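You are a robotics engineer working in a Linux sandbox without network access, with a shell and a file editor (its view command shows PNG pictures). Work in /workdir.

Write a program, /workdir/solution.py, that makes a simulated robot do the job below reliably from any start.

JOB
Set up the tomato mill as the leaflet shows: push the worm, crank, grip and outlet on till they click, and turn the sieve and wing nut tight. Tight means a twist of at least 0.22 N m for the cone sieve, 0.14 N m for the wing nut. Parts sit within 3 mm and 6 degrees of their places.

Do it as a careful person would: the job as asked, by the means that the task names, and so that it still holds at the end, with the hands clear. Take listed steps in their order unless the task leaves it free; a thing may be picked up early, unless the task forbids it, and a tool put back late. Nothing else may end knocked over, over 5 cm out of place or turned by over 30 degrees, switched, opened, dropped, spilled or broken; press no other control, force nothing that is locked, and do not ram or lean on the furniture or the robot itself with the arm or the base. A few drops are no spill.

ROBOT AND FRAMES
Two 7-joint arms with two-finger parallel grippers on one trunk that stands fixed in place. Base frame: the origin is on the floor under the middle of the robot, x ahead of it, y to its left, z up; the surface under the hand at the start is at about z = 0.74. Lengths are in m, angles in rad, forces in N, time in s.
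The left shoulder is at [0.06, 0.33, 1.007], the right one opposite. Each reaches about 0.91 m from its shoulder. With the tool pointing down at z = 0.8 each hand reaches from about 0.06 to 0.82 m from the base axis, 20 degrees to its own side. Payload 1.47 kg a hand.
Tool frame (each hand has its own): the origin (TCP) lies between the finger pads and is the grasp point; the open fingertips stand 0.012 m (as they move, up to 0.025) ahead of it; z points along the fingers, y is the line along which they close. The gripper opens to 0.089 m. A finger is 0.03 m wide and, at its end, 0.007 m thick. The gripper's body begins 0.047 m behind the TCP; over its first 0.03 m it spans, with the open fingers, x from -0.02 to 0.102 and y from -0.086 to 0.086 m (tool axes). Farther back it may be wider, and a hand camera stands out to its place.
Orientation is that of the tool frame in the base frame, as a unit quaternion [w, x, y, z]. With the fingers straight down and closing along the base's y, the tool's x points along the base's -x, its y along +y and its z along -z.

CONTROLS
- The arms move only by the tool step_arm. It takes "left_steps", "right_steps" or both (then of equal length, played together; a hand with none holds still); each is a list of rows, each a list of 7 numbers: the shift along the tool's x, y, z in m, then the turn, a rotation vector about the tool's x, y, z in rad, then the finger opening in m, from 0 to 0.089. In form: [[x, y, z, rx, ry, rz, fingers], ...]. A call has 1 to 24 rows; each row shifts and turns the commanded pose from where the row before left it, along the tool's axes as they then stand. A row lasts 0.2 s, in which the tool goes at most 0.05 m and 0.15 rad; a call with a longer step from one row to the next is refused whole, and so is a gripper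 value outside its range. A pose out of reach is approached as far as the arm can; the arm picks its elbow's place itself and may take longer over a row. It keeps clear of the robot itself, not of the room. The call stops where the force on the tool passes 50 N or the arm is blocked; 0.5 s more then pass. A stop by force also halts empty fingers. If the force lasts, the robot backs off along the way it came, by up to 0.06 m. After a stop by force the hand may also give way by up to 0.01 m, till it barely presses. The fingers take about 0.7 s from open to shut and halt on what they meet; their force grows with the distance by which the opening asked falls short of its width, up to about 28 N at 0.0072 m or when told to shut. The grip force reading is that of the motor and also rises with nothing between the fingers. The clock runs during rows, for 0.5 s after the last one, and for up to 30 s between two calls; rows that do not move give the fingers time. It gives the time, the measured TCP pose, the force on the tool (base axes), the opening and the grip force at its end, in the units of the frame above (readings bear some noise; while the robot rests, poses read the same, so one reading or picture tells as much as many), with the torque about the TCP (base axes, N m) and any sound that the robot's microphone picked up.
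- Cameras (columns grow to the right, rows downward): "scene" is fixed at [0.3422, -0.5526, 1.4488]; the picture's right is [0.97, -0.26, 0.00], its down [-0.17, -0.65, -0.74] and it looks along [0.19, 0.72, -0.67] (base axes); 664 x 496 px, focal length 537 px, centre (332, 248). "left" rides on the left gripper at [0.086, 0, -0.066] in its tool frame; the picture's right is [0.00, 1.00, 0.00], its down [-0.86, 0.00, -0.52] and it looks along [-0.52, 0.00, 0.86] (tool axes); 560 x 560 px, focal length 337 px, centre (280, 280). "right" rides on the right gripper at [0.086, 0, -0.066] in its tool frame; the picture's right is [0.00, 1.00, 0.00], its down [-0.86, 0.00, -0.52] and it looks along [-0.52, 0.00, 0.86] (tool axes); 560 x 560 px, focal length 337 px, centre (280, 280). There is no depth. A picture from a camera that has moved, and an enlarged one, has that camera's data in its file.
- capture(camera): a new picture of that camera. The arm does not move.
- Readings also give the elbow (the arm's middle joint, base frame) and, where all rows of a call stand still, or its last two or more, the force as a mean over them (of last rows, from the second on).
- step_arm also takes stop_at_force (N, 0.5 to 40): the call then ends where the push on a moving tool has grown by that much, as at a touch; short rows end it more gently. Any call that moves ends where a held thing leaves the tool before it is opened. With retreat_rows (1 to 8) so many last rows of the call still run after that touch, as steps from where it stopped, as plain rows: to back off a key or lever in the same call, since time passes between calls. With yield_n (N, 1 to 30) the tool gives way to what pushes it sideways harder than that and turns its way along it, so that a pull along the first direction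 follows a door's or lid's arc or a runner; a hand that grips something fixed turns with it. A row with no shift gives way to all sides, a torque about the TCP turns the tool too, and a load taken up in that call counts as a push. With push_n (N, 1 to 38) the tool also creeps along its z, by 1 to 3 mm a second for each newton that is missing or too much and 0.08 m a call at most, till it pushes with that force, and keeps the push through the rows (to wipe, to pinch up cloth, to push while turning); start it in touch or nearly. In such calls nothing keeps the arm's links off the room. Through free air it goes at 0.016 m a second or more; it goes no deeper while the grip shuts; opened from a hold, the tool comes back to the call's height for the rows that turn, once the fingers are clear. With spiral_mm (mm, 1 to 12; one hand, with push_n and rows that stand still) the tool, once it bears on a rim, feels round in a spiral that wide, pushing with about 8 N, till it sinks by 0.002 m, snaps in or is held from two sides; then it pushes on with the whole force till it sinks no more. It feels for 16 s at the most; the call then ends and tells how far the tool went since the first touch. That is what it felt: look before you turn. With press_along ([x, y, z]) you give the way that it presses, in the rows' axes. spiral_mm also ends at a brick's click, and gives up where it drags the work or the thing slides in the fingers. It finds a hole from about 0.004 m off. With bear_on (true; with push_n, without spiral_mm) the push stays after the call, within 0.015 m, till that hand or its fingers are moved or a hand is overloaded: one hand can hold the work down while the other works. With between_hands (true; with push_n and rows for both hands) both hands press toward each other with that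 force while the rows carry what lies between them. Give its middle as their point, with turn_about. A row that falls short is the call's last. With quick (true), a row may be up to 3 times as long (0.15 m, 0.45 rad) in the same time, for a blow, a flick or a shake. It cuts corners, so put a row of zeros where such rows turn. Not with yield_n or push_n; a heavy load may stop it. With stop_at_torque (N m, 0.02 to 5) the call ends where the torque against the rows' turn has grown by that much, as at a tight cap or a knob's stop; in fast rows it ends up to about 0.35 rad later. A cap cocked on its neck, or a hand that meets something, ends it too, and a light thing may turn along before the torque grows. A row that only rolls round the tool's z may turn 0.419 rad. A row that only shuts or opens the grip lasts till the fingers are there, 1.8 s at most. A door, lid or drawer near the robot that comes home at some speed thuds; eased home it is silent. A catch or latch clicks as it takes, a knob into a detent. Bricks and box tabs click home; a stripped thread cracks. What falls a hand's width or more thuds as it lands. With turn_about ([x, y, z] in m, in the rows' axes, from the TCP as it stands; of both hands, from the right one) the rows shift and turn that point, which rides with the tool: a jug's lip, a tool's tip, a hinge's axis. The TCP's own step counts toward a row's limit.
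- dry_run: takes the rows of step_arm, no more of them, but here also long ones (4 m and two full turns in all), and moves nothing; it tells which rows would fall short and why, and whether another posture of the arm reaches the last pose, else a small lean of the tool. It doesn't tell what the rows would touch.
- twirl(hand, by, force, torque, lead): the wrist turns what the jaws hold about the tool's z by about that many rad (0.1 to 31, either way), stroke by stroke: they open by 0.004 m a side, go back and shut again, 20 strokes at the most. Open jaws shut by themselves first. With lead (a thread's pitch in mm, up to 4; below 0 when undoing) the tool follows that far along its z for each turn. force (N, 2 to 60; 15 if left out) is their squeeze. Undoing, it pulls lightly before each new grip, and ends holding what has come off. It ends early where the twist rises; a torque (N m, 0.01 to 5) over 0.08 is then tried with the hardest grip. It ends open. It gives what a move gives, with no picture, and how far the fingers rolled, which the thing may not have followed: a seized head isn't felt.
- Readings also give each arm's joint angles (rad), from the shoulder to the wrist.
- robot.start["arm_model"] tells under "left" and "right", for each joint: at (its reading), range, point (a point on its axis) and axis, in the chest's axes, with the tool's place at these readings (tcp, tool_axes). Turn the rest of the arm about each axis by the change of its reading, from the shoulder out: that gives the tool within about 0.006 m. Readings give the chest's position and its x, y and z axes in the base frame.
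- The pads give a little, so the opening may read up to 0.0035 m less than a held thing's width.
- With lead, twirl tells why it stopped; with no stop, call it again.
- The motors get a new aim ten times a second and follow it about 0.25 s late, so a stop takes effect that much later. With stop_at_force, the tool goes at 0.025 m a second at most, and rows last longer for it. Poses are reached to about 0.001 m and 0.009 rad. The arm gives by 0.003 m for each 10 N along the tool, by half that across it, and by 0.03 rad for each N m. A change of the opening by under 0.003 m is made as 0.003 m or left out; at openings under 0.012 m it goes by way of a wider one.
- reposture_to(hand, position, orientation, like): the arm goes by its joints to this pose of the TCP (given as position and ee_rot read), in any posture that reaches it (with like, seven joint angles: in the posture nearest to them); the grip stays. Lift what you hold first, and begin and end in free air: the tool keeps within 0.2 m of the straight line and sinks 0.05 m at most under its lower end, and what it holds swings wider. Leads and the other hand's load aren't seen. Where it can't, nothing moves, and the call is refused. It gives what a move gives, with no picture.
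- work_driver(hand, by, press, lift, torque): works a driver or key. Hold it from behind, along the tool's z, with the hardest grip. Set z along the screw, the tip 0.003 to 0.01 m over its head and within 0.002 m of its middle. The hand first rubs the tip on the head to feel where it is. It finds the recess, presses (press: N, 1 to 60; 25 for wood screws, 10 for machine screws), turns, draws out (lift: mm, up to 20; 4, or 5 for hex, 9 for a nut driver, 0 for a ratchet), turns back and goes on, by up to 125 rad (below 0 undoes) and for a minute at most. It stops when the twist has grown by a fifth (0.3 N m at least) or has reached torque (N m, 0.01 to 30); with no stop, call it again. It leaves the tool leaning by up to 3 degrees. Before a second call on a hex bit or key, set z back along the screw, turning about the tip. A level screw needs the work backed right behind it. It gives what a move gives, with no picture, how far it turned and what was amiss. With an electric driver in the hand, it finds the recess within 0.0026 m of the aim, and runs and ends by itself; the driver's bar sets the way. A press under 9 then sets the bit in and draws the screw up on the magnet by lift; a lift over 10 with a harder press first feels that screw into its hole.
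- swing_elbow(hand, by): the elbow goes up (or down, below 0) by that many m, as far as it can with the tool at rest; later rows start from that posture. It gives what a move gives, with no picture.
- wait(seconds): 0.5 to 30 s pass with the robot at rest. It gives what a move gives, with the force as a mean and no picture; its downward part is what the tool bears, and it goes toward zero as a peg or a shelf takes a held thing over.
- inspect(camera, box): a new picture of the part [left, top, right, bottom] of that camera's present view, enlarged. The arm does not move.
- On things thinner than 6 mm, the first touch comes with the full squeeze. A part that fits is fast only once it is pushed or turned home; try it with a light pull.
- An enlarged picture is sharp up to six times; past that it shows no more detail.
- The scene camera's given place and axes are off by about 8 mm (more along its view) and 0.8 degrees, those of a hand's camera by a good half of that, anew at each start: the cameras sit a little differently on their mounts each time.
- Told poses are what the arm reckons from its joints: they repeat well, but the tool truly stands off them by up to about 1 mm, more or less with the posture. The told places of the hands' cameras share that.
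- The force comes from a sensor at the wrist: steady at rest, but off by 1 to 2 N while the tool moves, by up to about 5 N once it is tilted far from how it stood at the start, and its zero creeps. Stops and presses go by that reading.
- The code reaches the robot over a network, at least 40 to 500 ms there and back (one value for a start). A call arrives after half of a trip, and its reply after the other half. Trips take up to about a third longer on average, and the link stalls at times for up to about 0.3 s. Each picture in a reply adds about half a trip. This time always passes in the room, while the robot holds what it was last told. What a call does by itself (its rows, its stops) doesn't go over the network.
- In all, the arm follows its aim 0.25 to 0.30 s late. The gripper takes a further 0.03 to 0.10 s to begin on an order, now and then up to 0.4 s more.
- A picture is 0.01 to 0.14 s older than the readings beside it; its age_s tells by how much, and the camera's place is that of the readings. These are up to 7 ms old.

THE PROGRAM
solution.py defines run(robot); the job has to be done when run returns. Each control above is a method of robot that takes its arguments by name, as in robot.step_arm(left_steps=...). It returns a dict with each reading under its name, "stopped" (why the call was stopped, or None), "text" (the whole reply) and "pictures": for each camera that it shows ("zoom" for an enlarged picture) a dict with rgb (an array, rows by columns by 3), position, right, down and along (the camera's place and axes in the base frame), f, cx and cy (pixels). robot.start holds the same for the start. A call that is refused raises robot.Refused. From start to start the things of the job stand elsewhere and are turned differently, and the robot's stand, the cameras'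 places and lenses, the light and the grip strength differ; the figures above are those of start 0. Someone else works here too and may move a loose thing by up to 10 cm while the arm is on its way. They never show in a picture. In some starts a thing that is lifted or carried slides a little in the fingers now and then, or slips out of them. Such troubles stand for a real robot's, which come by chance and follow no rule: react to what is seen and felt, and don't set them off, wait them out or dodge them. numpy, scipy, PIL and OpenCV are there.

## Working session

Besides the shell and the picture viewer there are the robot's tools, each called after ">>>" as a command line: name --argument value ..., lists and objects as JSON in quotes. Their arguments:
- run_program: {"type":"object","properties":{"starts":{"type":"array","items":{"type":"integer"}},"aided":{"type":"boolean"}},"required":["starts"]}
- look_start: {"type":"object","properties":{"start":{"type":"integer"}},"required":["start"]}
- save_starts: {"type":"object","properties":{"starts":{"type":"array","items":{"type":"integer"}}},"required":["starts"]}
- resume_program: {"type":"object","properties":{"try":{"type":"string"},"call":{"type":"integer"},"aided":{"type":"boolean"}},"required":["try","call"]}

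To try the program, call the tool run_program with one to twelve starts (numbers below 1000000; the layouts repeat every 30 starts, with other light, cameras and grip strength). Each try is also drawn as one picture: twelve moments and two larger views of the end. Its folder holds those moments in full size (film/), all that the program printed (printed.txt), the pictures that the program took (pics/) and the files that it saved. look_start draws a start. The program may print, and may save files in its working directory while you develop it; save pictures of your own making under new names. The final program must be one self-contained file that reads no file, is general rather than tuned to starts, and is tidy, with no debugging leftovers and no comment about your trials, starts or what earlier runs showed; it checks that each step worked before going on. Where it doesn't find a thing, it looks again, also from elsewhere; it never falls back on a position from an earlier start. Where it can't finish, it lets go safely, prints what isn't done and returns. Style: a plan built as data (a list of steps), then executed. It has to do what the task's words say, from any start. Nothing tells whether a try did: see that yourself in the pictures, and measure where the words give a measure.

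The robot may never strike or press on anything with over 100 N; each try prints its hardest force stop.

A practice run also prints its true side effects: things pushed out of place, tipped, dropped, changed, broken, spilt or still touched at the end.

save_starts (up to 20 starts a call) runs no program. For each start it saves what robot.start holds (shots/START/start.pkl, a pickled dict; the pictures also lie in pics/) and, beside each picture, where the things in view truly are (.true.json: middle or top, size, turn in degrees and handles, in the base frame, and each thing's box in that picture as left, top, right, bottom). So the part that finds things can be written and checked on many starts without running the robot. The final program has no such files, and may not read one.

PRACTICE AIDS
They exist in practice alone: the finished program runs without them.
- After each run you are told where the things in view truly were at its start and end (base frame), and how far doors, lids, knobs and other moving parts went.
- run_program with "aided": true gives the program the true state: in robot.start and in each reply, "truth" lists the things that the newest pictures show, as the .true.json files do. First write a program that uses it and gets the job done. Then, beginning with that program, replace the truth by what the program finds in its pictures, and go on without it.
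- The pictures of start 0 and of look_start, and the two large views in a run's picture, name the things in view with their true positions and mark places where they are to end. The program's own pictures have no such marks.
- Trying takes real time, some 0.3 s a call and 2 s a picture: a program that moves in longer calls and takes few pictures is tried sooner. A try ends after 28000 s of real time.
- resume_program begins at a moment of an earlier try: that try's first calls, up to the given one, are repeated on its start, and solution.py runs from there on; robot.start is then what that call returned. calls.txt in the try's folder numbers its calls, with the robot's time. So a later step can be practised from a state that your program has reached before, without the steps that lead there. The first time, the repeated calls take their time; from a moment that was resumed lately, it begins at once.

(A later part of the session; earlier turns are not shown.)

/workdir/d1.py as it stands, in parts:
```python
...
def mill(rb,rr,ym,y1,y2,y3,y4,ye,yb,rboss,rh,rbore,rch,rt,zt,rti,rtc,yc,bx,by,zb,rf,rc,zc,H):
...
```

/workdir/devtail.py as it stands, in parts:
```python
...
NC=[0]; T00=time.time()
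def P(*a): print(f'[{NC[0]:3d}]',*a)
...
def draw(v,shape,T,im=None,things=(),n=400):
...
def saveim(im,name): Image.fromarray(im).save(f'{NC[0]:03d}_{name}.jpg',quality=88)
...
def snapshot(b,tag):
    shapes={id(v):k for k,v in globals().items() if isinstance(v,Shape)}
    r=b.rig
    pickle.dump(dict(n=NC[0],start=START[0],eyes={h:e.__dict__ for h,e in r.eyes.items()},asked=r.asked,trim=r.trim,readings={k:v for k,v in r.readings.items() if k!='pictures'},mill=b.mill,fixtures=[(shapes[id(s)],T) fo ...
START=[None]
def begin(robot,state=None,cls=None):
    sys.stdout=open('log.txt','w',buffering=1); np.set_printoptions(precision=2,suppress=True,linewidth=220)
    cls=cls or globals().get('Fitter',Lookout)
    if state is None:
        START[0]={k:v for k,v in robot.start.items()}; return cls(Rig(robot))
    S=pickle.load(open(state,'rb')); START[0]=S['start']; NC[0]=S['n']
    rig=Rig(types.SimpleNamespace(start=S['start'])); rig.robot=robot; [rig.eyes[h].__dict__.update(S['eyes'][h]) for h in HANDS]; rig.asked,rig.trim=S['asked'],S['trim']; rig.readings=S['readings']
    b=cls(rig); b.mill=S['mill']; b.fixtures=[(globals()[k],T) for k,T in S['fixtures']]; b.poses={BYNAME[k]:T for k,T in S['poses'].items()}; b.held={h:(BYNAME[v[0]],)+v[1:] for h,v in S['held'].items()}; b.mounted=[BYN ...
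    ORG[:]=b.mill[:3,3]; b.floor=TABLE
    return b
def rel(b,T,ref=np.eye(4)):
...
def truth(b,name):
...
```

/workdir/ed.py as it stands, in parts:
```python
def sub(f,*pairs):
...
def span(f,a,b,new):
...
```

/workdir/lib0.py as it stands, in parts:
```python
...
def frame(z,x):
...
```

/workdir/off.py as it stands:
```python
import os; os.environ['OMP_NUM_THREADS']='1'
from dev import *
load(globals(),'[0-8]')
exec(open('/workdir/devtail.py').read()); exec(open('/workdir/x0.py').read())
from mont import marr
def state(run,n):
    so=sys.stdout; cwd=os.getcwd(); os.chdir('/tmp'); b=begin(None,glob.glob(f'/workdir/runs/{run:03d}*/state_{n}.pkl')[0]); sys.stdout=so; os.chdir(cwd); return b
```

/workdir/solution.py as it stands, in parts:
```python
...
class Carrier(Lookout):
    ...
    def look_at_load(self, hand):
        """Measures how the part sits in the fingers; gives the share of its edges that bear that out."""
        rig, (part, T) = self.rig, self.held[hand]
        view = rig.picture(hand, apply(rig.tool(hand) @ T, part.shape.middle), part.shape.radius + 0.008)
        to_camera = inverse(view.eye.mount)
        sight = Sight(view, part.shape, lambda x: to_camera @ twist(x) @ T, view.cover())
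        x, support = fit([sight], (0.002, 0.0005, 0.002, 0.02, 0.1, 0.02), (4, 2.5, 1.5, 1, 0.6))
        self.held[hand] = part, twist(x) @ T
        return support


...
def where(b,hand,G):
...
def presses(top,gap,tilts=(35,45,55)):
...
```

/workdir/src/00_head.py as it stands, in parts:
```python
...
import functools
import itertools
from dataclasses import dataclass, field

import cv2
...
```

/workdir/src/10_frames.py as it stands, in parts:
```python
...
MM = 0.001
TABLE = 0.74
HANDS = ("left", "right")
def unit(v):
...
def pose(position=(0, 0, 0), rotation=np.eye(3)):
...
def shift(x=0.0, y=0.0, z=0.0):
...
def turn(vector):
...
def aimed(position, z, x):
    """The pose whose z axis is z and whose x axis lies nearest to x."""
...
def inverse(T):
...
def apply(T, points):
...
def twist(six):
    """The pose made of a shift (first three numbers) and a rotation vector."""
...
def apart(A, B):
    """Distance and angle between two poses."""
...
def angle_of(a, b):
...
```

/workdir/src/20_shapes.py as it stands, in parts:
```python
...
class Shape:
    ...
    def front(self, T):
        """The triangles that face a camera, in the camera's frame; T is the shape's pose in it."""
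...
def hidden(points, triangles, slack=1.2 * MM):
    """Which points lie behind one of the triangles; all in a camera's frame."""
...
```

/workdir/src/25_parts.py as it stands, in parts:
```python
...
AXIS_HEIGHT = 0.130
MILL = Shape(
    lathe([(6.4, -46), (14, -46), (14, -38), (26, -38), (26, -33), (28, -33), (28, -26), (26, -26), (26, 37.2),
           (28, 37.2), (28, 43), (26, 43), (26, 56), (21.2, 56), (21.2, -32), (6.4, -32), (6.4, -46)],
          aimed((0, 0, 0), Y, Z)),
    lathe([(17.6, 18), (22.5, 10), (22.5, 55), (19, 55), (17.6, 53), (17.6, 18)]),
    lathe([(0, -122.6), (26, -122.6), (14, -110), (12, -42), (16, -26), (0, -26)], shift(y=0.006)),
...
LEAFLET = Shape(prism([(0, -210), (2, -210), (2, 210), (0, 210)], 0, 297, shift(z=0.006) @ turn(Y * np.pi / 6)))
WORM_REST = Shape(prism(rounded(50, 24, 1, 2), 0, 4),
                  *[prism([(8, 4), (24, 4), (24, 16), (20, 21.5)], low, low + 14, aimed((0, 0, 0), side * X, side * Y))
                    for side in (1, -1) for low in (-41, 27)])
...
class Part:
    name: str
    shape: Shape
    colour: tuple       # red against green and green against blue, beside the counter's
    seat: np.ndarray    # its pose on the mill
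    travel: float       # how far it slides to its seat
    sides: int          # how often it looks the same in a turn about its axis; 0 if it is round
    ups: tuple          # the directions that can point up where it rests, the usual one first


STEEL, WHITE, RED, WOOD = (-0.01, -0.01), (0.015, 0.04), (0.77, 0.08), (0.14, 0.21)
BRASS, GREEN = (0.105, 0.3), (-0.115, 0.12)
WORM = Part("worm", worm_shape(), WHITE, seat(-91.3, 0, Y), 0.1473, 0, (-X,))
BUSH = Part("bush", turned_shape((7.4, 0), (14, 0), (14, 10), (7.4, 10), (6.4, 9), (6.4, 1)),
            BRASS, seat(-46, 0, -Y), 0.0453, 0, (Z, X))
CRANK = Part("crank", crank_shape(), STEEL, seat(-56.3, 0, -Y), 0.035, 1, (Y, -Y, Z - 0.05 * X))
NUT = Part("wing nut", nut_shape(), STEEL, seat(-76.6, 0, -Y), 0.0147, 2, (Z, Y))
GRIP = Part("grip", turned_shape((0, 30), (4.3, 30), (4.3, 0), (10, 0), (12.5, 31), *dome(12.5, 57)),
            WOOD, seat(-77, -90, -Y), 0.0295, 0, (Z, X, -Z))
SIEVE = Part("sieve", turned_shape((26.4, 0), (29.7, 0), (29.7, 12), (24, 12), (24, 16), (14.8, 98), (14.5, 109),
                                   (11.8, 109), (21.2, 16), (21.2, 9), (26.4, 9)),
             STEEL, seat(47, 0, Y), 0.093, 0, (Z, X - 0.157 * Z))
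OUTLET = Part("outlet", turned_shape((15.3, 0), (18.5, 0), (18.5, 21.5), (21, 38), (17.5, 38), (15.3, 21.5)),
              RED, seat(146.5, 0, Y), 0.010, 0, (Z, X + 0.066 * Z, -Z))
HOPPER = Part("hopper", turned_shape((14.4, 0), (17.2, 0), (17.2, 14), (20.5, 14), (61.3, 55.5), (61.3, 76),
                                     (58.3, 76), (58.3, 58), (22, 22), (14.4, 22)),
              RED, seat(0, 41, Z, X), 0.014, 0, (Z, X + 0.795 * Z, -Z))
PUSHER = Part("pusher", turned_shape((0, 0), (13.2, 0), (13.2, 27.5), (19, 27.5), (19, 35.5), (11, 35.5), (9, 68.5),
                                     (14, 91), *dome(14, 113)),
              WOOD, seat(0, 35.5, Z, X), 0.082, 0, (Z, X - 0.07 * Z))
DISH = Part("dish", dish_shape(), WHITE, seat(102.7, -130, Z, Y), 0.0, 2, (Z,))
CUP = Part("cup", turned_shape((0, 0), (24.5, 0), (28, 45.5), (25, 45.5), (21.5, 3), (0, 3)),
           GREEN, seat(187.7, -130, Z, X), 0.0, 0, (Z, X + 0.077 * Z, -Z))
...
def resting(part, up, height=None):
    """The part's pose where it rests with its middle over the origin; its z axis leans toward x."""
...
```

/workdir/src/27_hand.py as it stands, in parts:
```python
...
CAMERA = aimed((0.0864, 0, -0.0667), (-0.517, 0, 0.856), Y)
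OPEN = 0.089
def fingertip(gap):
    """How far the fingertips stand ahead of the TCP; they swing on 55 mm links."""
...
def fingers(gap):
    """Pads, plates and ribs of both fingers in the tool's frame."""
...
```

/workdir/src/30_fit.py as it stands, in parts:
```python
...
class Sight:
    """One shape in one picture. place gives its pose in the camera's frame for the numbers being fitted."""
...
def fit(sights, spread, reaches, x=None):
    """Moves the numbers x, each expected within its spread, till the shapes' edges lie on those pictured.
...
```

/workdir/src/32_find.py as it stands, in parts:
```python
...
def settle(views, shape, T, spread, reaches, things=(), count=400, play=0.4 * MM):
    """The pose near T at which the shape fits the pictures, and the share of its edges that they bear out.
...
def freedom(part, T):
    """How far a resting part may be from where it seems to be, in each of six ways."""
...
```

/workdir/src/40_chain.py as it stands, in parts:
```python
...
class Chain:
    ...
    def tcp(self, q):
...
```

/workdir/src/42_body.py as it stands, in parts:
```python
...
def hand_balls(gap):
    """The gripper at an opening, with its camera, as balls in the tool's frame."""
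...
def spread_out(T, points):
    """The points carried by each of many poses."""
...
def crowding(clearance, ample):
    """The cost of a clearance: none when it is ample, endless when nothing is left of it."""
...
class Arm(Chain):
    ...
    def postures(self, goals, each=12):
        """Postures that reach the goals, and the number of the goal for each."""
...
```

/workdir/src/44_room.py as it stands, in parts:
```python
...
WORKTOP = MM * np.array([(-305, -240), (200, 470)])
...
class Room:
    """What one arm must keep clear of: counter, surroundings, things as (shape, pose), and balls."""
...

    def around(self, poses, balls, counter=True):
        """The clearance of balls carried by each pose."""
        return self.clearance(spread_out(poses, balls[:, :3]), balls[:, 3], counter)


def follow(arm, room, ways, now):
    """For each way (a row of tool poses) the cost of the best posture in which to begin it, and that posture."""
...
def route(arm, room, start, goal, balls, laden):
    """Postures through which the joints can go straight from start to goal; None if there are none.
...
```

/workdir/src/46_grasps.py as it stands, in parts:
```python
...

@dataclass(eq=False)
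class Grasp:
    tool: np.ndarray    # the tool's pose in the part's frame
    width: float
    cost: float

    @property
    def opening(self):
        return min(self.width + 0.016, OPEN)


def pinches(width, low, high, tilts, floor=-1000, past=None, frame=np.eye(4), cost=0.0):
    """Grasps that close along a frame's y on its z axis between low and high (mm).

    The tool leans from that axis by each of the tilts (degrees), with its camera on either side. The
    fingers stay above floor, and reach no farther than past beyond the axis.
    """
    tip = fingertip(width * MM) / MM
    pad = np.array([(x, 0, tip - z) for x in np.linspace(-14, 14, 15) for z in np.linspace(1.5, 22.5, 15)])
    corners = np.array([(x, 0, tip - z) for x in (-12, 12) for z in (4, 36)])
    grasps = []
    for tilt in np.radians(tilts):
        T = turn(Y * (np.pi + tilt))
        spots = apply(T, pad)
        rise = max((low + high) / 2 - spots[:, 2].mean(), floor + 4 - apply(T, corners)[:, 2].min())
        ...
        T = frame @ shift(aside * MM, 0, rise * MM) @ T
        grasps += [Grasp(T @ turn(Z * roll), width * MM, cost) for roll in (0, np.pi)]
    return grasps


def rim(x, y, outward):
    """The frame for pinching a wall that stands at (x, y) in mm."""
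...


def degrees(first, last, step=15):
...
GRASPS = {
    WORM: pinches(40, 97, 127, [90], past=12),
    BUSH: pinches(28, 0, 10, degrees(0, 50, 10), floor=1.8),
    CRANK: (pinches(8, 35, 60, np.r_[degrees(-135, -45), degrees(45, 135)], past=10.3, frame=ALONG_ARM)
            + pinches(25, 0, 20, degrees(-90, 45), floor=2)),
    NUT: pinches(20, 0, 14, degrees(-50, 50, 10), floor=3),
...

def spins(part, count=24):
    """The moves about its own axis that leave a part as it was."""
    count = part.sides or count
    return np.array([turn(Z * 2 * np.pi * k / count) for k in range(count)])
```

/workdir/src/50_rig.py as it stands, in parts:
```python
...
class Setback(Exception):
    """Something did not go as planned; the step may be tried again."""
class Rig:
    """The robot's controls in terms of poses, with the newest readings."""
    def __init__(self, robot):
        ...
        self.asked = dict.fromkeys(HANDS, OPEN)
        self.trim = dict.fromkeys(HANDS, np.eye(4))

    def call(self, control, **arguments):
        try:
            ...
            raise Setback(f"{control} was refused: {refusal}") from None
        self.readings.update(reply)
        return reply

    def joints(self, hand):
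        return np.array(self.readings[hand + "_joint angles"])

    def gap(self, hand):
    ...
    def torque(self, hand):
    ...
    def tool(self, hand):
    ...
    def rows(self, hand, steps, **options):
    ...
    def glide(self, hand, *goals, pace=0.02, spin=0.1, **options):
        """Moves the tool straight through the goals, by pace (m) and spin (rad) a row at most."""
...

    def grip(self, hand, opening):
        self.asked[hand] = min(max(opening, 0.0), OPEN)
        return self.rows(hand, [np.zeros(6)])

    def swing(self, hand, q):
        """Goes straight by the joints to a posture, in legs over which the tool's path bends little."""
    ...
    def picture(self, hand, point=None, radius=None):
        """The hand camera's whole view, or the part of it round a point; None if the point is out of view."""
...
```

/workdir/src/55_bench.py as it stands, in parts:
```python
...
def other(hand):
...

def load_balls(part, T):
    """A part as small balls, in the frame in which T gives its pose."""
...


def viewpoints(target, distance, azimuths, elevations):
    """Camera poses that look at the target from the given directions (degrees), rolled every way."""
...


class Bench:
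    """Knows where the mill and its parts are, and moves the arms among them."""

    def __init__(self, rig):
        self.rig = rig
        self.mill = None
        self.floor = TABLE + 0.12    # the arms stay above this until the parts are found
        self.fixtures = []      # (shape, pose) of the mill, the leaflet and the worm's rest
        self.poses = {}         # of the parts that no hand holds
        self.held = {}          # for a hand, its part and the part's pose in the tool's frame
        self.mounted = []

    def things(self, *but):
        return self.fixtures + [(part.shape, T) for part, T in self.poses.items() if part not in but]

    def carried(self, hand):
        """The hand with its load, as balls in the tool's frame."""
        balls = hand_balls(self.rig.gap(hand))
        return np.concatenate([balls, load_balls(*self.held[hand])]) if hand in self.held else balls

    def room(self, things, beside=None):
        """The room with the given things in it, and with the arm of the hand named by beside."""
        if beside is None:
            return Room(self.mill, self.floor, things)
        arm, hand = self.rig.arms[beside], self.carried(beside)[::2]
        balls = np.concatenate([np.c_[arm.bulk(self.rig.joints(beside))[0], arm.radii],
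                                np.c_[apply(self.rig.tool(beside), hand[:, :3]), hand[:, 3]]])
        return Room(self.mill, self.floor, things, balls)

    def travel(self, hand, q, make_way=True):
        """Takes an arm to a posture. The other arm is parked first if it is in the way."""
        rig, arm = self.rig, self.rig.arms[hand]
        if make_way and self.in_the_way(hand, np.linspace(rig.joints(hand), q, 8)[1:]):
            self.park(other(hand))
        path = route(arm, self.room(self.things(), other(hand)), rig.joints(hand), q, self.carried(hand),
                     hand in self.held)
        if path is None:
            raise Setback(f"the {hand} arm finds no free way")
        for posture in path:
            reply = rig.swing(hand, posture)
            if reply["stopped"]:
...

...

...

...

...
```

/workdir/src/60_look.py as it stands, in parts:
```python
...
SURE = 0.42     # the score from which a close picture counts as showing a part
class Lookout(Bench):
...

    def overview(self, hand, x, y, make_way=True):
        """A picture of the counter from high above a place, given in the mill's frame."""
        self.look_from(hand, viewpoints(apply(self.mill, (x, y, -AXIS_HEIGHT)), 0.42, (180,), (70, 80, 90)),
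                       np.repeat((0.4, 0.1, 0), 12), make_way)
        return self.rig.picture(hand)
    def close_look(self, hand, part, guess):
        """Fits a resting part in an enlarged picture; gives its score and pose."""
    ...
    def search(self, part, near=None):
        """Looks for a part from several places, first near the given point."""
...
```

```bash
cd /workdir && cp -r src src_bak1 && python - <<'E'
from ed import *
# ---- rig
sub('src/50_rig.py','''        self.trim = dict.fromkeys(HANDS, np.eye(4))
''','''        self.trim = dict.fromkeys(HANDS, np.eye(4))
        self.clicked = False    # whether the last sound of a push fit was one that took
''','''        self.readings.update(reply)
        return reply
''','''        self.readings.update(reply)
        for sound in re.findall("snap|click|pop", str(reply.get("heard"))):
            self.clicked = sound != "pop"
        return reply
''','''    def grip(self, hand, opening):
''','''    def arrive(self, hand, goal, **options):
        """Glides to a goal in free air, and makes up for what the arm falls short; tells if it got there."""
        for _ in range(3):
            distance, angle = apart(self.tool(hand), goal)
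            if distance < 0.6 * MM and angle < 0.012:
                break
            self.glide(hand, goal, **options)
        distance, angle = apart(self.tool(hand), goal)
        return distance < 2.5 * MM and angle < 0.04

    def push(self, hand, direction, force, rows, **options):
        """Bears along a direction with a force for the time of some rows."""
        along = self.tool(hand)[:3, :3].T @ direction
        return self.rows(hand, [np.zeros(6)] * rows, push_n=force, press_along=along.tolist(), **options)

    def twisting(self, hand, T):
        """The torque on the tool about the z axis of a pose."""
        return (self.torque(hand) + np.cross(self.tool(hand)[:3, 3] - T[:3, 3], self.force(hand))) @ T[:3, 2]

    def grip(self, hand, opening):
''')
sub('src/00_head.py','import itertools\n','import itertools\nimport re\n','dataclass, field','dataclass')
# ---- bench
span('src/55_bench.py','class Bench:',None,'''class Bench:
    """Knows where the mill and its parts are, and moves the arms among them."""

    def __init__(self, rig):
        self.rig = rig
        self.mill = None
        self.floor = TABLE + 0.12   # the arms stay above this until the parts are found
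        self.fixtures = []          # (shape, pose) of the mill, the leaflet and the worm's rest
        self.poses = {}             # of the parts that no hand holds
        self.held = {}              # for a hand, its part and the part's pose in the tool's frame
        self.mounted = []           # the parts that are on the mill or in their places
        self.homes = {}             # for a hand, the posture in which it waits

    def things(self, *but):
        return self.fixtures + [(part.shape, T) for part, T in self.poses.items() if part not in but]

    def loose(self, *but):
        return [part for part in self.poses if part not in self.mounted and part not in but]

    def carried(self, hand):
        """The hand with its load, as balls in the tool's frame."""
        balls = hand_balls(self.rig.gap(hand))
        return np.concatenate([balls, load_balls(*self.held[hand])]) if hand in self.held else balls

    def room(self, things, beside=None, posture=None):
        """The room with the given things in it, and with the arm named by beside, as it is or in a posture."""
        if beside is None:
            return Room(self.mill, self.floor, things)
        arm, q = self.rig.arms[beside], self.rig.joints(beside) if posture is None else posture
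        balls = np.concatenate([np.c_[arm.bulk(q)[0], arm.radii], swept(arm.tcp(q), self.carried(beside)[::2])])
        return Room(self.mill, self.floor, things, balls)

    def travel(self, hand, q, make_way=True):
        """Takes an arm to a posture. The other arm is parked first if it is in the way."""
        rig, arm = self.rig, self.rig.arms[hand]
        if np.abs(rig.joints(hand) - q).max() < 0.03:
            return
        if make_way and self.in_the_way(hand, np.linspace(rig.joints(hand), q, 8)[1:]):
            self.park(other(hand))
        path = route(arm, self.room(self.things(), other(hand)), rig.joints(hand), q, self.carried(hand),
                     hand in self.held)
        if path is None:
            raise Setback(f"the {hand} arm finds no free way")
        for posture in path:
            reply = rig.swing(hand, posture)
            if reply["stopped"]:
                raise Setback(f"the {hand} arm stopped on its way: {reply['stopped']}")
        rig.rest()

    def in_the_way(self, hand, q):
        """Whether the other arm is near this one in any of the postures."""
        arm, second = self.rig.arms[hand], self.rig.arms[other(hand)]
        bulk = np.concatenate([*arm.bulk(q), arm.tcp(q)[:, :3, 3]])
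        beside = np.concatenate([*second.bulk(self.rig.joints(other(hand))), [self.rig.tool(other(hand))[:3, 3]]])
        return cdist(bulk, beside).min() < 0.2

    def home(self, hand):
        """The posture in which an arm waits at its side and overlooks the counter."""
        if hand not in self.homes:
            y = self.mill[1, 3] + (0.34 if hand == "left" else -0.36)
            x = min(0.3, self.mill[0, 3] - 0.25)
            middle = apply(self.mill, (-0.08, 0.2 if hand == "left" else 0, -AXIS_HEIGHT))
            cameras = [aimed((x, y, z), middle - (x, y, z), X) @ turn(Z * roll)
                       for z in (1.17, 1.22) for roll in np.radians(degrees(0, 330, 30))]
            self.homes[hand] = self.handiest(hand, np.array(cameras) @ inverse(CAMERA), 0.0, self.room(self.fixtures))
        return self.homes[hand]

    def park(self, hand):
        if apart(self.rig.tool(hand), self.rig.arms[hand].tcp(self.home(hand))[0])[0] > 0.02:
            self.travel(hand, self.home(hand), make_way=False)

    def handiest(self, hand, tools, costs, room):
        """The posture for the handiest of the tool poses."""
        costs = costs + crowding(room.around(tools, self.carried(hand)) - 0.015, 0.025)
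        fitting = np.isfinite(costs)
        reach, q = follow(self.rig.arms[hand], room, tools[fitting, None], self.rig.joints(hand))
        if not np.isfinite(reach).any():
            raise Setback(f"the {hand} hand cannot get where it is needed")
        return q[np.argmin(costs[fitting] + reach)]

    def look_from(self, hand, cameras, costs=0.0):
        tools = cameras @ inverse(self.rig.eyes[hand].mount)
        self.travel(hand, self.handiest(hand, tools, costs, self.room(self.things())))


''')
sub('src/55_bench.py','''def viewpoints(''','''def swept(poses, balls):
    """The balls as each of the poses carries them, in one list."""
    return np.c_[spread_out(poses, balls[:, :3]).reshape(-1, 3), np.tile(balls[:, 3], len(poses))]


def viewpoints(''','def load_balls(part, T):','def load_balls(part, T=np.eye(4)):')
sub('src/60_look.py','def overview(self, hand, x, y, make_way=True):','def overview(self, hand, x, y):','np.repeat((0.4, 0.1, 0), 12), make_way)','np.repeat((0.4, 0.1, 0), 12))')
open('src/60_look.py','r+').write(open('src/60_look.py').read().rstrip()+'''

    def in_sight(self, hand, part, T):
        """The share of a part at T that a hand's camera has in plain view."""
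        rig, eye = self.rig, self.rig.eyes[hand]
        camera = rig.tool(hand) @ eye.mount
        gripper = [(shape(rig.gap(hand)), rig.tool(hand)) for shape in (fingers, knuckles)]
        loads = [(load.shape, rig.tool(holder) @ inside) for holder, (load, inside) in self.held.items()]
        cover = np.concatenate([shape.front(inverse(camera) @ at) for shape, at in gripper + loads + self.things(part)])
        dots = apply(inverse(camera) @ T, part.shape.dots)
        framed = np.abs(dots[:, :2]).max(1) * eye.f < dots[:, 2] * (eye.size / 2 - 10)
        balls = np.concatenate([np.c_[arm.bulk(rig.joints(name))[0], arm.radii][(arm.link < 6) | (name != hand)]
                                for name, arm in rig.arms.items()]
                               + [swept(rig.tool(other(hand))[None], hand_balls(rig.gap(other(hand))))])
        centres = apply(inverse(camera), balls[:, :3])
        along = np.clip(dots @ centres.T / (dots ** 2).sum(1, keepdims=True), 0, 1)
        behind_arm = (np.linalg.norm(along[..., None] * dots[:, None] - centres, axis=2) < balls[:, 3] + 0.012).any(1)
        return np.mean(framed & ~behind_arm & ~hidden(dots, cover))

    def glance(self, hand):
        """Checks the loose parts that a hand's camera sees, and seeks any that are gone; tells if one has moved."""
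        shown = [part for part in self.loose() if self.in_sight(hand, part, self.poses[part]) > 0.7]
        view, moved, gone = self.rig.picture(hand) if shown else None, False, {}
        for part in shown:
            was = self.poses[part]
            T, support = settle([view], part.shape, was, freedom(part, was), (3, 2), self.things(part), 150)
            if support > 0.5 and apart(T, was)[0] < 0.004:
                continue
            score, T = self.close_look(hand, part, was)
            if score < SURE - 0.1:
                gone[part] = self.poses.pop(part)[:3, 3]
            elif apart(T, was)[0] > 0.006:
                self.poses[part], moved = T, True
        for part, place in gone.items():
            self.search(part, place)
        return moved or bool(gone)


''')
# ---- grasps
sub('src/46_grasps.py','''    width: float
    cost: float

    @property
    def opening(self):
        return min(self.width + 0.016, OPEN)
''','''    width: float        # what the fingers read when they hold it
    opening: float      # how wide they are when they come and go
    cost: float = 0.0
''','past=None, frame=np.eye(4), cost=0.0):','past=None, frame=np.eye(4), spare=16, cost=0.0):',
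'Grasp(T @ turn(Z * roll), width * MM, cost)','Grasp(T @ turn(Z * roll), width * MM, (width + spare) * MM, cost)',
'''def rim(''','''def presses(top, gap, tilts):
    """Poses in which the corners of the fingers, gap apart, touch a part's end at the height top (mm)."""
    grasps = []
    for tilt in np.radians(tilts):
        T = turn(Y * (np.pi + tilt))
        corner = apply(T, (-0.012, 0, fingertip(gap * MM) - 0.00455))
        T = pose(Z * (top + 4) * MM - corner) @ T
        grasps += [Grasp(T @ turn(Z * roll), gap * MM, gap * MM, 0.2 * tilt) for roll in (0, np.pi)]
    return grasps


def rim(''','''

def spins(''','''# For parts that are on the mill: grasps to lead them on, poses to press them home, grasps to turn them.
LEADING = {**GRASPS, WORM: pinches(38.5, 155, 185, [90], past=12), CRANK: pinches(25, 0, 20, degrees(30, 90), floor=2)
           + pinches(25, 0, 20, degrees(-90, -30), floor=2)}
PRESSING = {WORM: presses(233, 0, (35, 50, 65)), CRANK: presses(20, 11, (35, 45, 55, 70)),
            GRIP: presses(57, 0, (75, 85)), OUTLET: presses(38, 31, (50, 65, 80))}
TURNING = {NUT: pinches(20, 6, 24, (40, 45, 50), floor=2, spare=36),
           SIEVE: pinches(59.4, 0, 12, (60, 75, 90), floor=0, past=14, spare=12)}


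def spins(''')
E
cat > src/70_carry.py <<'E'
# ---------------------------------------------------------------- laying out ways

HOVER = 0.06    # the hand comes to a part, and leaves it, straight over this distance
LIFT = 0.04
AHEAD = 0.012   # a part is lined up this far before it meets its place


def backed(*distances):
    """Moves of the tool against its z. A move is a pair: one in the room, then one in the tool's frame."""
    return [(np.eye(4), shift(z=-distance)) for distance in distances]


def drawn(direction, *distances):
    return [(pose(direction * distance), np.eye(4)) for distance in distances]


def screwed(T, *angles):
    """Moves round the z axis of a pose, the way that tightens a thread."""
    return [(T @ turn(-Z * angle) @ inverse(T), np.eye(4)) for angle in angles]


def staged(tools, moves):
    return np.stack([outer @ tools @ inner for outer, inner in moves], -3)


@dataclass
class Berths:
    """Poses any one of which will do for a part, what each costs, and how far the part is led to it."""
    poses: np.ndarray
    costs: np.ndarray = 0.0
    run_up: np.ndarray = None


@dataclass
class Way:
    """Tool poses for one hand to go through, for a part at place, with the posture in which to begin."""
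    cost: float = np.inf
    hand: str = None
    grasp: Grasp = None
    place: np.ndarray = None
    tools: np.ndarray = None
    posture: np.ndarray = None


def total(ways):
    return sum(way.cost for way in ways)


def wake(part, place, run_up):
    """The balls through which a part passes on its way to a place; the crank swings when it is let go."""
    poses = [pose(run_up * share) @ place for share in (0, 0.5, 1)]
    if part is CRANK and abs(run_up[2]) < MM:
        poses += [aimed(place[:3, 3] - 0.005 * Y, place[:3, 2], (np.sin(angle), 0, -np.cos(angle)))
                  for angle in np.radians(degrees(-80, 80, 10))]
    return swept(np.array(poses), load_balls(part))


class Planner(Lookout):
    """Lays out ways for the hands, without moving them."""

    def rooms(self, hand, without):
        """The rooms that count for a way: firm things, things that could be pushed, and all of them."""
        firm = [(shape, T) for shape, T in self.things(*without, *self.loose()) if shape is not LEAFLET]
        light = [(shape, T) for shape, T in self.things(*without, *self.mounted) if shape not in (MILL, WORM_REST)]
        return self.room(firm), self.room(light), self.room(firm + light, other(hand), self.home(other(hand)))

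    def way(self, hand, rooms, grasp, berths, moves):
        """The handiest way to lead a grasp through the moves, with its part in one of the berths."""
        (firm, light, whole), balls = rooms, hand_balls(grasp.opening)
        tools = staged(berths.poses @ grasp.tool, moves)
        costs = np.where(tools[:, :, 2, 2].max(1) < 0.25, berths.costs + grasp.cost / 2, np.inf)
        free = np.isfinite(costs)
        costs[free] += 0.5 * crowding(firm.around(tools[free], balls).min(1) - 0.0005, 0.012)
        free = np.isfinite(costs)
        costs[free] += 2 * crowding(light.around(tools[free], balls, counter=False).min(1) - 0.003, 0.02)
        free = np.flatnonzero(np.isfinite(costs))
        reach, q = follow(self.rig.arms[hand], whole, tools[free], self.rig.joints(hand))
        if not np.isfinite(reach).any():
            return Way()
        best = np.argmin(costs[free] + reach)
        return Way(costs[free[best]] + reach[best], hand, grasp, berths.poses[free[best]], tools[free[best]], q[best])

    def best_way(self, grasps, berths, moves, without):
        rooms = {hand: self.rooms(hand, without) for hand in HANDS}
        return min((self.way(hand, rooms[hand], grasp, berths, moves) for hand in HANDS for grasp in grasps),
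                   key=lambda way: way.cost)

    def unblocked(self, part, berths, without):
        """The berths, with a cost added where loose parts stand in the part's own path."""
        room = self.room([(each.shape, self.poses[each]) for each in self.loose(*without)])
        paths = np.array([wake(part, place, berths.run_up) for place in berths.poses])
        clearance = room.clearance(paths[..., :3], paths[0, :, 3], counter=False)
        return Berths(berths.poses, berths.costs + 2 * crowding(clearance - 0.003, 0.015), berths.run_up)

    def placing(self, hand, rooms, grasp, berths):
        moves = drawn(berths.run_up, 1, 0.5) + backed(0, HOVER / 2, HOVER)
        return self.way(hand, rooms, grasp, berths, moves)

    def handling(self, part, sources, berths, without=()):
        """The two handiest ways by which to take the part from one of the sources and put it in a berth."""
        best, without = (Way(), Way()), (part, *without)
        berths = self.unblocked(part, berths, without)
        for hand in sorted(HANDS, reverse=bool(sources.poses[0, 1, 3] + berths.poses[0, 1, 3] < 0.1)):
            rooms = self.rooms(hand, without)
            for grasp in GRASPS[part]:
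                put = self.placing(hand, rooms, grasp, berths)
                if put.cost < total(best):
                    take = self.way(hand, rooms, grasp, sources, backed(HOVER, HOVER / 2, 0) + drawn(Z, LIFT))
                    best = min(best, (take, put), key=total)
        return best

    def bulk_of(self, ways):
        """The balls through which hand and arm pass on the ways."""
        return np.concatenate([balls for way in ways for arm in [self.rig.arms[way.hand]] for balls in
                               (swept(way.tools, hand_balls(way.grasp.opening)), np.c_[arm.bulk(way.posture)[0], arm.radii])])

    def free_spots(self, part, keep_clear=np.zeros((0, 4))):
        """Berths on the counter with room round them, away from the mill and from the given balls."""
        rest = resting(part, part.ups[0])
        body = apply(rest, part.shape.corners)
        offsets = np.array(list(itertools.product(np.arange(-0.25, 0.11, 0.02), np.arange(-0.18, 0.41, 0.02))))
        spots = offsets + self.mill[:2, 3]
        taken = np.concatenate([apply(T, shape.skin[::len(shape.skin) // 400 + 1]) for shape, T in self.things(part)])
        radius = np.linalg.norm(body[:, :2], axis=1).max()
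        space = cKDTree(taken[:, :2]).query(spots)[0] - radius
        inside = np.minimum(offsets - WORKTOP[0], WORKTOP[1] - offsets).min(1) - radius
        low = keep_clear[keep_clear[:, 2] - keep_clear[:, 3] < body[:, 2].max() + 0.03]
        spared = (cdist(spots, low[:, :2]) - low[:, 3]).min(1, initial=1.0) - radius
        from_work = np.hypot(offsets[:, 0], offsets[:, 1] - np.clip(offsets[:, 1], -0.2, 0.22))
        costs = (2 * crowding(space - 0.012, 0.09) + crowding(inside - 0.015, 0.07) + 2 * crowding(spared - 0.01, 0.04)
                 + 4 * np.maximum(0.2 - from_work, 0) + 0.5 * np.linalg.norm(spots - (0.45, 0.1), axis=1))
        chosen = []
        for number in np.argsort(costs):
            if len(chosen) < 6 and all(np.linalg.norm(spots[number] - spots[k]) > 0.07 for k in chosen):
                chosen.append(number)
        poses = [shift(*spots[k]) @ turn(Z * yaw) @ rest for k in chosen for yaw in np.radians(degrees(0, 330, 30))]
        return Berths(np.array(poses), np.repeat(costs[chosen], 12), 2 * AHEAD * Z)


# ---------------------------------------------------------------- picking and carrying

class Carrier(Planner):
    """Picks parts up, carries them and leads them to their places."""

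    def holder(self, part):
        return next((hand for hand, (load, _) in self.held.items() if load is part), None)

    def lying(self, part):
        """The berths that stand for the part as it lies now."""
        return Berths(self.poses[part] @ spins(part))

    def make_room(self, part, lay_out, also=lambda ways: np.zeros((0, 4))):
        """The ways that lay_out gives, after loose parts that cramp them have been set aside."""
        ways = lay_out(())
        for _ in range(4):
            if total(ways) < 1.3 * len(ways):
                break
            ideal = lay_out(self.loose(part))
            if not total(ideal) + 1.5 < total(ways):
                break
            balls = np.concatenate([self.bulk_of(ideal), also(ideal)])
            near = {each: self.room([(each.shape, self.poses[each])]).apart_from_things(balls) for each in self.loose(part)}
            if not any(self.set_aside(each, balls) for each in sorted(near, key=near.get) if near[each] < 0.025):
                break
            ways = lay_out(())
        return ways

    def set_aside(self, part, keep_clear=np.zeros((0, 4)), spots=None):
        """Moves a loose part to a free spot; tells whether there was a way to."""
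        spots = spots or self.free_spots(part, keep_clear)
        take, put = self.handling(part, self.lying(part), spots)
        if not np.isfinite(total((take, put))):
            return False
        self.pick(part, take)
        self.put_down(take.hand, spots)
        return True

    def fetch(self, part, berths):
        """Takes the part up so that it can go to one of the berths, by way of a free spot if need be."""
        for _ in range(3):
            take, put = self.make_room(part, lambda without: self.handling(part, self.lying(part), berths, without),
                                       lambda ways: wake(part, ways[1].place, berths.run_up))
            if total((take, put)) > 4:
                spots = self.free_spots(part)
                onward = self.make_room(part, lambda without: self.handling(part, spots, berths, without))
                if total(onward) + 1.5 < total((take, put)):
                    spot = Berths(onward[0].place @ spins(part), 0.0, spots.run_up)
                    if self.set_aside(part, spots=spot) or not np.isfinite(take.cost) and self.set_aside(part):
                        continue
            if np.isfinite(total((take, put))):
                self.pick(part, take)
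                return take.hand
            break
        raise Setback(f"no hand can bring the {part.name} to its place")

    def begin(self, way):
        """Takes a hand to the first pose of a way, with the other one out of it."""
        self.park(other(way.hand))
        if way.hand not in self.held and self.rig.gap(way.hand) > way.grasp.opening + 0.003:
            self.rig.grip(way.hand, way.grasp.opening)
        self.travel(way.hand, way.posture, make_way=False)
        if way.hand not in self.held and self.rig.gap(way.hand) < way.grasp.opening - 0.002:
            self.rig.grip(way.hand, way.grasp.opening)

    def reach_in(self, hand, tool):
        """Leads the open fingers straight to a pose; where they meet something, they come back."""
        rig, outside = self.rig, tool @ shift(z=-HOVER)
        rig.glide(hand, tool @ shift(z=-0.8 * HOVER))
        if rig.glide(hand, tool, stop_at_force=5)["stopped"] and apart(rig.tool(hand), tool)[0] > 0.003:
            rig.glide(hand, outside)
            raise Setback(f"the {hand} fingers met something")
        rig.arrive(hand, tool)

    def seize(self, part, way, T):
        """Closes a hand on the part, which has been seen at T."""
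        rig, hand = self.rig, way.hand
        hold = inverse(self.poses[part]) @ way.place @ way.grasp.tool
        self.poses[part] = T
        self.reach_in(hand, T @ hold)
        rig.grip(hand, 0)
        if not 0.3 * way.grasp.width < rig.gap(hand) or abs(rig.gap(hand) - way.grasp.width) > 0.006:
            rig.grip(hand, way.grasp.opening)
            rig.glide(hand, T @ hold @ shift(z=-HOVER))
            raise Setback(f"the fingers did not close on the {part.name}")
        del self.poses[part]
        self.held[hand] = part, inverse(hold)

    def pick(self, part, way):
        rig, hand, was = self.rig, way.hand, self.poses[part]
        self.begin(way)
        score, T = self.close_look(hand, part, was)
        if score < SURE - 0.1:
            self.search(part, was[:3, 3])
        if score < SURE - 0.1 or self.glance(hand) or self.glance(other(hand)):
            raise Setback("a part has been moved")
        self.seize(part, way, T)
        rig.glide(hand, shift(z=LIFT) @ rig.tool(hand), pace=0.008)
        self.look_at_load(hand)

    def still_held(self, hand):
        """Makes sure that the load has not left the fingers."""
        if self.rig.gap(hand) < 1.2 * MM:
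            raise Setback(f"the {self.held[hand][0].name} left the fingers")

    def look_at_load(self, hand):
        """Measures how the part sits in the fingers; gives the share of its edges that bear that out."""
        rig, (part, T) = self.rig, self.held[hand]
        view = rig.picture(hand, apply(rig.tool(hand) @ T, part.shape.middle), part.shape.radius + 0.008)
        view = view or rig.picture(hand)
        self.still_held(hand)
        to_camera, pads = inverse(view.eye.mount), shift(z=fingertip(view.gap) - 0.012)

        def slipped(x):
            return pads @ twist(x) @ inverse(pads) @ T

        sight = Sight(view, part.shape, lambda x: to_camera @ slipped(x), view.cover(self.things()))
        x, support = fit([sight], (0.001, 0.0005, 0.001, 0.02, 0.05, 0.02), (2, 1.2, 0.8, 0.6))
        for start in itertools.product((0, -0.005, 0.005), [0], (0, 0.005), [0], (0, -0.2, 0.2), [0]):
            if support > 0.6:
                break
            wider, more = fit([sight], (0.005, 0.0005, 0.005, 0.03, 0.2, 0.03), (5, 3, 2, 1, 0.6), start)
            if more > support + 0.08:
                x, support = wider, more
        self.held[hand] = part, slipped(x)
        return support

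    def load(self, hand):
        """The pose of the part that a hand holds."""
        return self.rig.tool(hand) @ self.held[hand][1]

    def line_up(self, hand, berths):
        """Carries the load to the run-up to one of the berths; gives that berth, or None if none can be reached."""
        rig = self.rig
        for _ in range(3):
            part, T = self.held[hand]
            grasp = Grasp(inverse(T), rig.gap(hand), min(rig.gap(hand) + 0.012, OPEN))
            way = self.placing(hand, self.rooms(hand, ()), grasp, self.unblocked(part, berths, ()))
            if not np.isfinite(way.cost):
                break
            self.begin(way)
            self.look_at_load(hand)
            distance, angle = apart(inverse(T), inverse(self.held[hand][1]))
            if distance + 0.1 * angle < 0.006:
                rig.arrive(hand, pose(berths.run_up - unit(berths.run_up) * AHEAD / 2) @ way.place
                           @ inverse(self.held[hand][1]))
                return way.place
        return None

    def slide(self, hand, place, direction, slack, feel=True):
        """Leads the load along a direction till it bears at most slack short of a place; tells if it got there."""
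        rig = self.rig

        def left():
            return (place[:3, 3] - self.load(hand)[:3, 3]) @ direction

        for _ in range(4):
            goal = pose(direction * (left() + 0.003)) @ rig.tool(hand)
            rig.glide(hand, goal, pace=0.002, stop_at_force=4)
            self.still_held(hand)
            if left() > slack and feel:
                rig.push(hand, direction, 6, 2, spiral_mm=3)
                self.still_held(hand)
            if left() <= slack:
                return True
        return False

    def let_go(self, hand, spare=0.012):
        """Opens the fingers and draws the hand straight back."""
        rig, part = self.rig, self.held[hand][0]
        self.poses[part] = self.load(hand)
        del self.held[hand]
        rig.grip(hand, rig.gap(hand) + spare)
        rig.glide(hand, rig.tool(hand) @ shift(z=-HOVER), pace=0.012)

    def put_down(self, hand, spots):
        """Sets the load on the counter in one of the spots."""
        part = self.held[hand][0]
        place = self.line_up(hand, spots)
        if place is None:
            raise Setback(f"there is no spot on which to set the {part.name}")
        if not self.slide(hand, place, -Z, 0.003, feel=False):
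            self.rig.glide(hand, shift(z=LIFT) @ self.rig.tool(hand))
            raise Setback(f"the {part.name} did not come down on the counter")
        self.let_go(hand)
        score, T = self.close_look(hand, part, place)
        self.poses[part] = T
        if score < SURE - 0.1:
            self.search(part, place[:3, 3])


E
cat > src/80_fit.py <<'E'
# ---------------------------------------------------------------- fitting parts

STROKE = np.radians(60)     # how far the hand turns a threaded part at a time
HARDEST_PUSH = 32


def roll_of(T):
    return np.arctan2(T[1, 0], T[0, 0])


class Fitter(Carrier):
    """Puts parts on the mill, makes them fast and checks them."""

    def seat_of(self, part):
        if part is GRIP:
            return self.poses[CRANK] @ inverse(CRANK.seat) @ GRIP.seat
        return self.mill @ part.seat

    def berths(self, part):
        """Where the grasp that carries the part may leave it."""
        seat, short = self.seat_of(part), 0.056 if part is WORM else part.proud
        turns, costs = spins(part), 0.0
        if part in (CRANK, NUT):
            angles = np.radians(degrees(-90, 90) if part is CRANK else np.r_[degrees(40, 65, 5), degrees(220, 245, 5)])
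            turns, costs = np.array([turn(Z * angle) for angle in angles]), 0.2 * np.abs(angles) * (part is CRANK)
        return Berths(seat @ shift(z=short) @ turns, costs, seat[:3, 2] * (part.travel + AHEAD - short))

    def put_on(self, part):
        """Fetches the part and leads it on to the mill, or to its place on the counter."""
        rig, berths = self.rig, self.berths(part)
        hand = self.holder(part) or self.fetch(part, berths)
        place = self.line_up(hand, berths)
        if place is None:
            self.put_down(hand, self.free_spots(part))
            raise Setback(f"the {part.name} sat badly in the fingers")
        outside, rig.clicked = rig.tool(hand), False
        if not self.slide(hand, place, -place[:3, 2], 0.002, feel=part.travel > 0):
            rig.glide(hand, pose(place[:3, 2] * AHEAD) @ outside, pace=0.005)
            raise Setback(f"the {part.name} would not go on")
        self.mounted.append(part)

    def release(self, part):
        """Lets go of a part that is on the mill, and sees where it has come to rest."""
        hand = self.holder(part)
        if hand:
            self.let_go(hand)
            if part is CRANK:
                self.rig.call("wait", seconds=5)
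        self.see_on_mill(part)

    def see_on_mill(self, part):
        """Measures a part that should be on the mill, from a second place if need be."""
        rig, seat = self.rig, self.seat_of(part)
        last = inverse(seat) @ self.poses[part]
        height, roll = max(last[2, 3], 0) * (part.travel > 0), 0 if part is CRANK else roll_of(last)
        guess = seat @ shift(z=height) @ turn(Z * roll)
        middle = apply(guess, part.shape.middle)
        hand = min(HANDS, key=lambda hand: np.linalg.norm(rig.tool(hand)[:3, 3] - middle))
        spread = np.r_[np.full(3, 0.0015), 0.02 + 0.15 * np.abs(seat[:3, 2]) * (part.sides > 0 or part is WORM)]
        rolls = {NUT: np.arange(6) * np.pi / 6, CRANK: (0, -0.06, 0.06)}.get(part, [0])
        for azimuths in ((), (150, 180, 210), (120, 240)):
            if azimuths:
                self.look_from(hand, viewpoints(middle, 0.22, azimuths, (30, 45)))
            view = rig.picture(hand, middle, part.shape.radius + 0.015) if self.in_sight(hand, part, guess) > 0.2 else None
            fits = [settle([view], part.shape, guess @ shift(z=out) @ turn(Z * angle), spread, (3, 2, 1, 0.6),
                           self.things(part), 300)
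                    for angle in rolls for out in ((0, 0.005) if part.travel else [0]) if view]
            T, support = max(fits, key=lambda entry: entry[1], default=(None, 0))
            if support > 0.35:
                self.poses[part] = T
                return
        self.mounted.remove(part)
        raise Setback(f"the {part.name} is not where it was put")

    def misfit(self, part):
        """How far a part is from its seat: sideways, along its axis, and by what angle."""
        off = inverse(self.seat_of(part)) @ self.poses[part]
        roll = np.arcsin(abs(off[1, 0])) if part in (CRANK, DISH) else 0
        return np.hypot(*off[:2, 3]), off[2, 3], max(roll, angle_of(off[:3, 2], Z))

    def lead_on(self, part):
        """Takes a new hold of a part that is on the mill, and leads it to its seat."""
        self.release(part)
        rig, T, seat = self.rig, self.poses[part], self.seat_of(part) @ shift(z=part.proud)
        off = inverse(seat) @ T
        moves = backed(HOVER, 0) + drawn(-seat[:3, 2], off[2, 3])
        way, = self.make_room(part, lambda without: [self.best_way(LEADING[part], self.lying(part), moves, (part, *without))])
        if not np.isfinite(way.cost):
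            raise Setback(f"no hand can get at the {part.name}")
        self.begin(way)
        self.seize(part, way, T)
        self.look_at_load(way.hand)
        place = seat @ turn(Z * roll_of(off) * (part is not CRANK))
        rig.glide(way.hand, place @ shift(z=off[2, 3]) @ inverse(self.held[way.hand][1]), pace=0.002, spin=0.02)
        if not self.slide(way.hand, place, -seat[:3, 2], 0.002):
            raise Setback(f"the {part.name} would not go on")

    def hang(self, part):
        """Lets the crank hang, and turns it till it points straight down."""
        for _ in range(3):
            self.release(part)
            if abs(roll_of(inverse(self.seat_of(part)) @ self.poses[part])) < np.radians(1.3):
                return
            self.lead_on(part)
        self.release(part)

    def push_till_click(self, hand, direction):
        """Pushes harder by degrees till a click is heard or the hand slides on, then eases off."""
        rig, start = self.rig, self.rig.tool(hand)[:3, 3]
        for force in range(8, HARDEST_PUSH + 1, 4):
            if rig.clicked or (rig.tool(hand)[:3, 3] - start) @ direction > 0.009:
                break
            rig.push(hand, direction, force, 7, yield_n=2)
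        rig.push(hand, direction, 1, 10, yield_n=2)

    def click(self, part):
        """Pushes the part home with the hand that holds it, or else with the fingertips on its end."""
        rig, hand, outward = self.rig, self.holder(part), self.seat_of(part)[:3, 2]
        if hand:
            self.push_till_click(hand, -outward)
            self.release(part)
        if not rig.clicked:
            around = Berths(self.poses[part] @ spins(BUSH))
            way, = self.make_room(part, lambda without: [
                self.best_way(PRESSING[part], around, drawn(outward, 0.025, 0), (part, WORM, *without))])
            if not np.isfinite(way.cost):
                raise Setback(f"no hand can press on the {part.name}")
            self.begin(way)
            rig.arrive(way.hand, pose(outward * 0.018) @ way.tools[1])
            rig.glide(way.hand, pose(-outward * (self.misfit(part)[1] + 0.005)) @ way.tools[1], pace=0.002, stop_at_force=5)
            self.push_till_click(way.hand, -outward)
            rig.glide(way.hand, pose(outward * 0.028) @ rig.tool(way.hand), pace=0.007)
        if not rig.clicked:
            raise Setback(f"the {part.name} did not click")
        self.poses[part] = self.poses[part] @ shift(z=-self.misfit(part)[1])

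    def tighten(self, part):
        """Turns the part down its thread, stroke by stroke, till it bears well over the twist that is asked."""
        self.release(part)
        rig, seat = self.rig, self.seat_of(part)
        T = seat @ shift(z=part.proud / 2) @ turn(Z * roll_of(inverse(seat) @ self.poses[part]))
        starts = [T @ spin @ turn(Z * lead) for spin in spins(part) for lead in (-0.2, 0, 0.13, 0.3)[not part.sides:][:2 + part.sides]]
        forth = screwed(T, *np.linspace(0, STROKE, 5))
        # The fingers can't grip across the wings, so after a stroke one of them flicks the near wing on.
        flick = [(forth[-1][0], shift(0, aside, -0.0175)) for aside in (0, 0.045, 0)] * (part is NUT)
        way, = self.make_room(part, lambda without: [
            self.best_way(TURNING[part], Berths(np.array(starts)), backed(HOVER) + forth + flick, (part, WORM, *without))])
        if not np.isfinite(way.cost):
            raise Setback(f"no hand can turn the {part.name}")
        hand, arc = way.hand, way.tools[1:6]
        self.begin(way)
        self.reach_in(hand, arc[0])
        due = int(part.turns * 2 * np.pi / (np.pi if flick else STROKE))
        for stroke in range(2 * due + 3):
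            rig.grip(hand, 0)
            ahead = staged(rig.tool(hand), forth[1:])
            rig.glide(hand, *ahead, spin=0.09 if stroke < due - 1 else 0.022, stop_at_torque=TIGHT_ENOUGH * part.twist + 0.1)
            borne, turned = rig.twisting(hand, T), apart(rig.tool(hand), arc[0])[1]
            across_wings = rig.gap(hand) > way.grasp.width + 0.012
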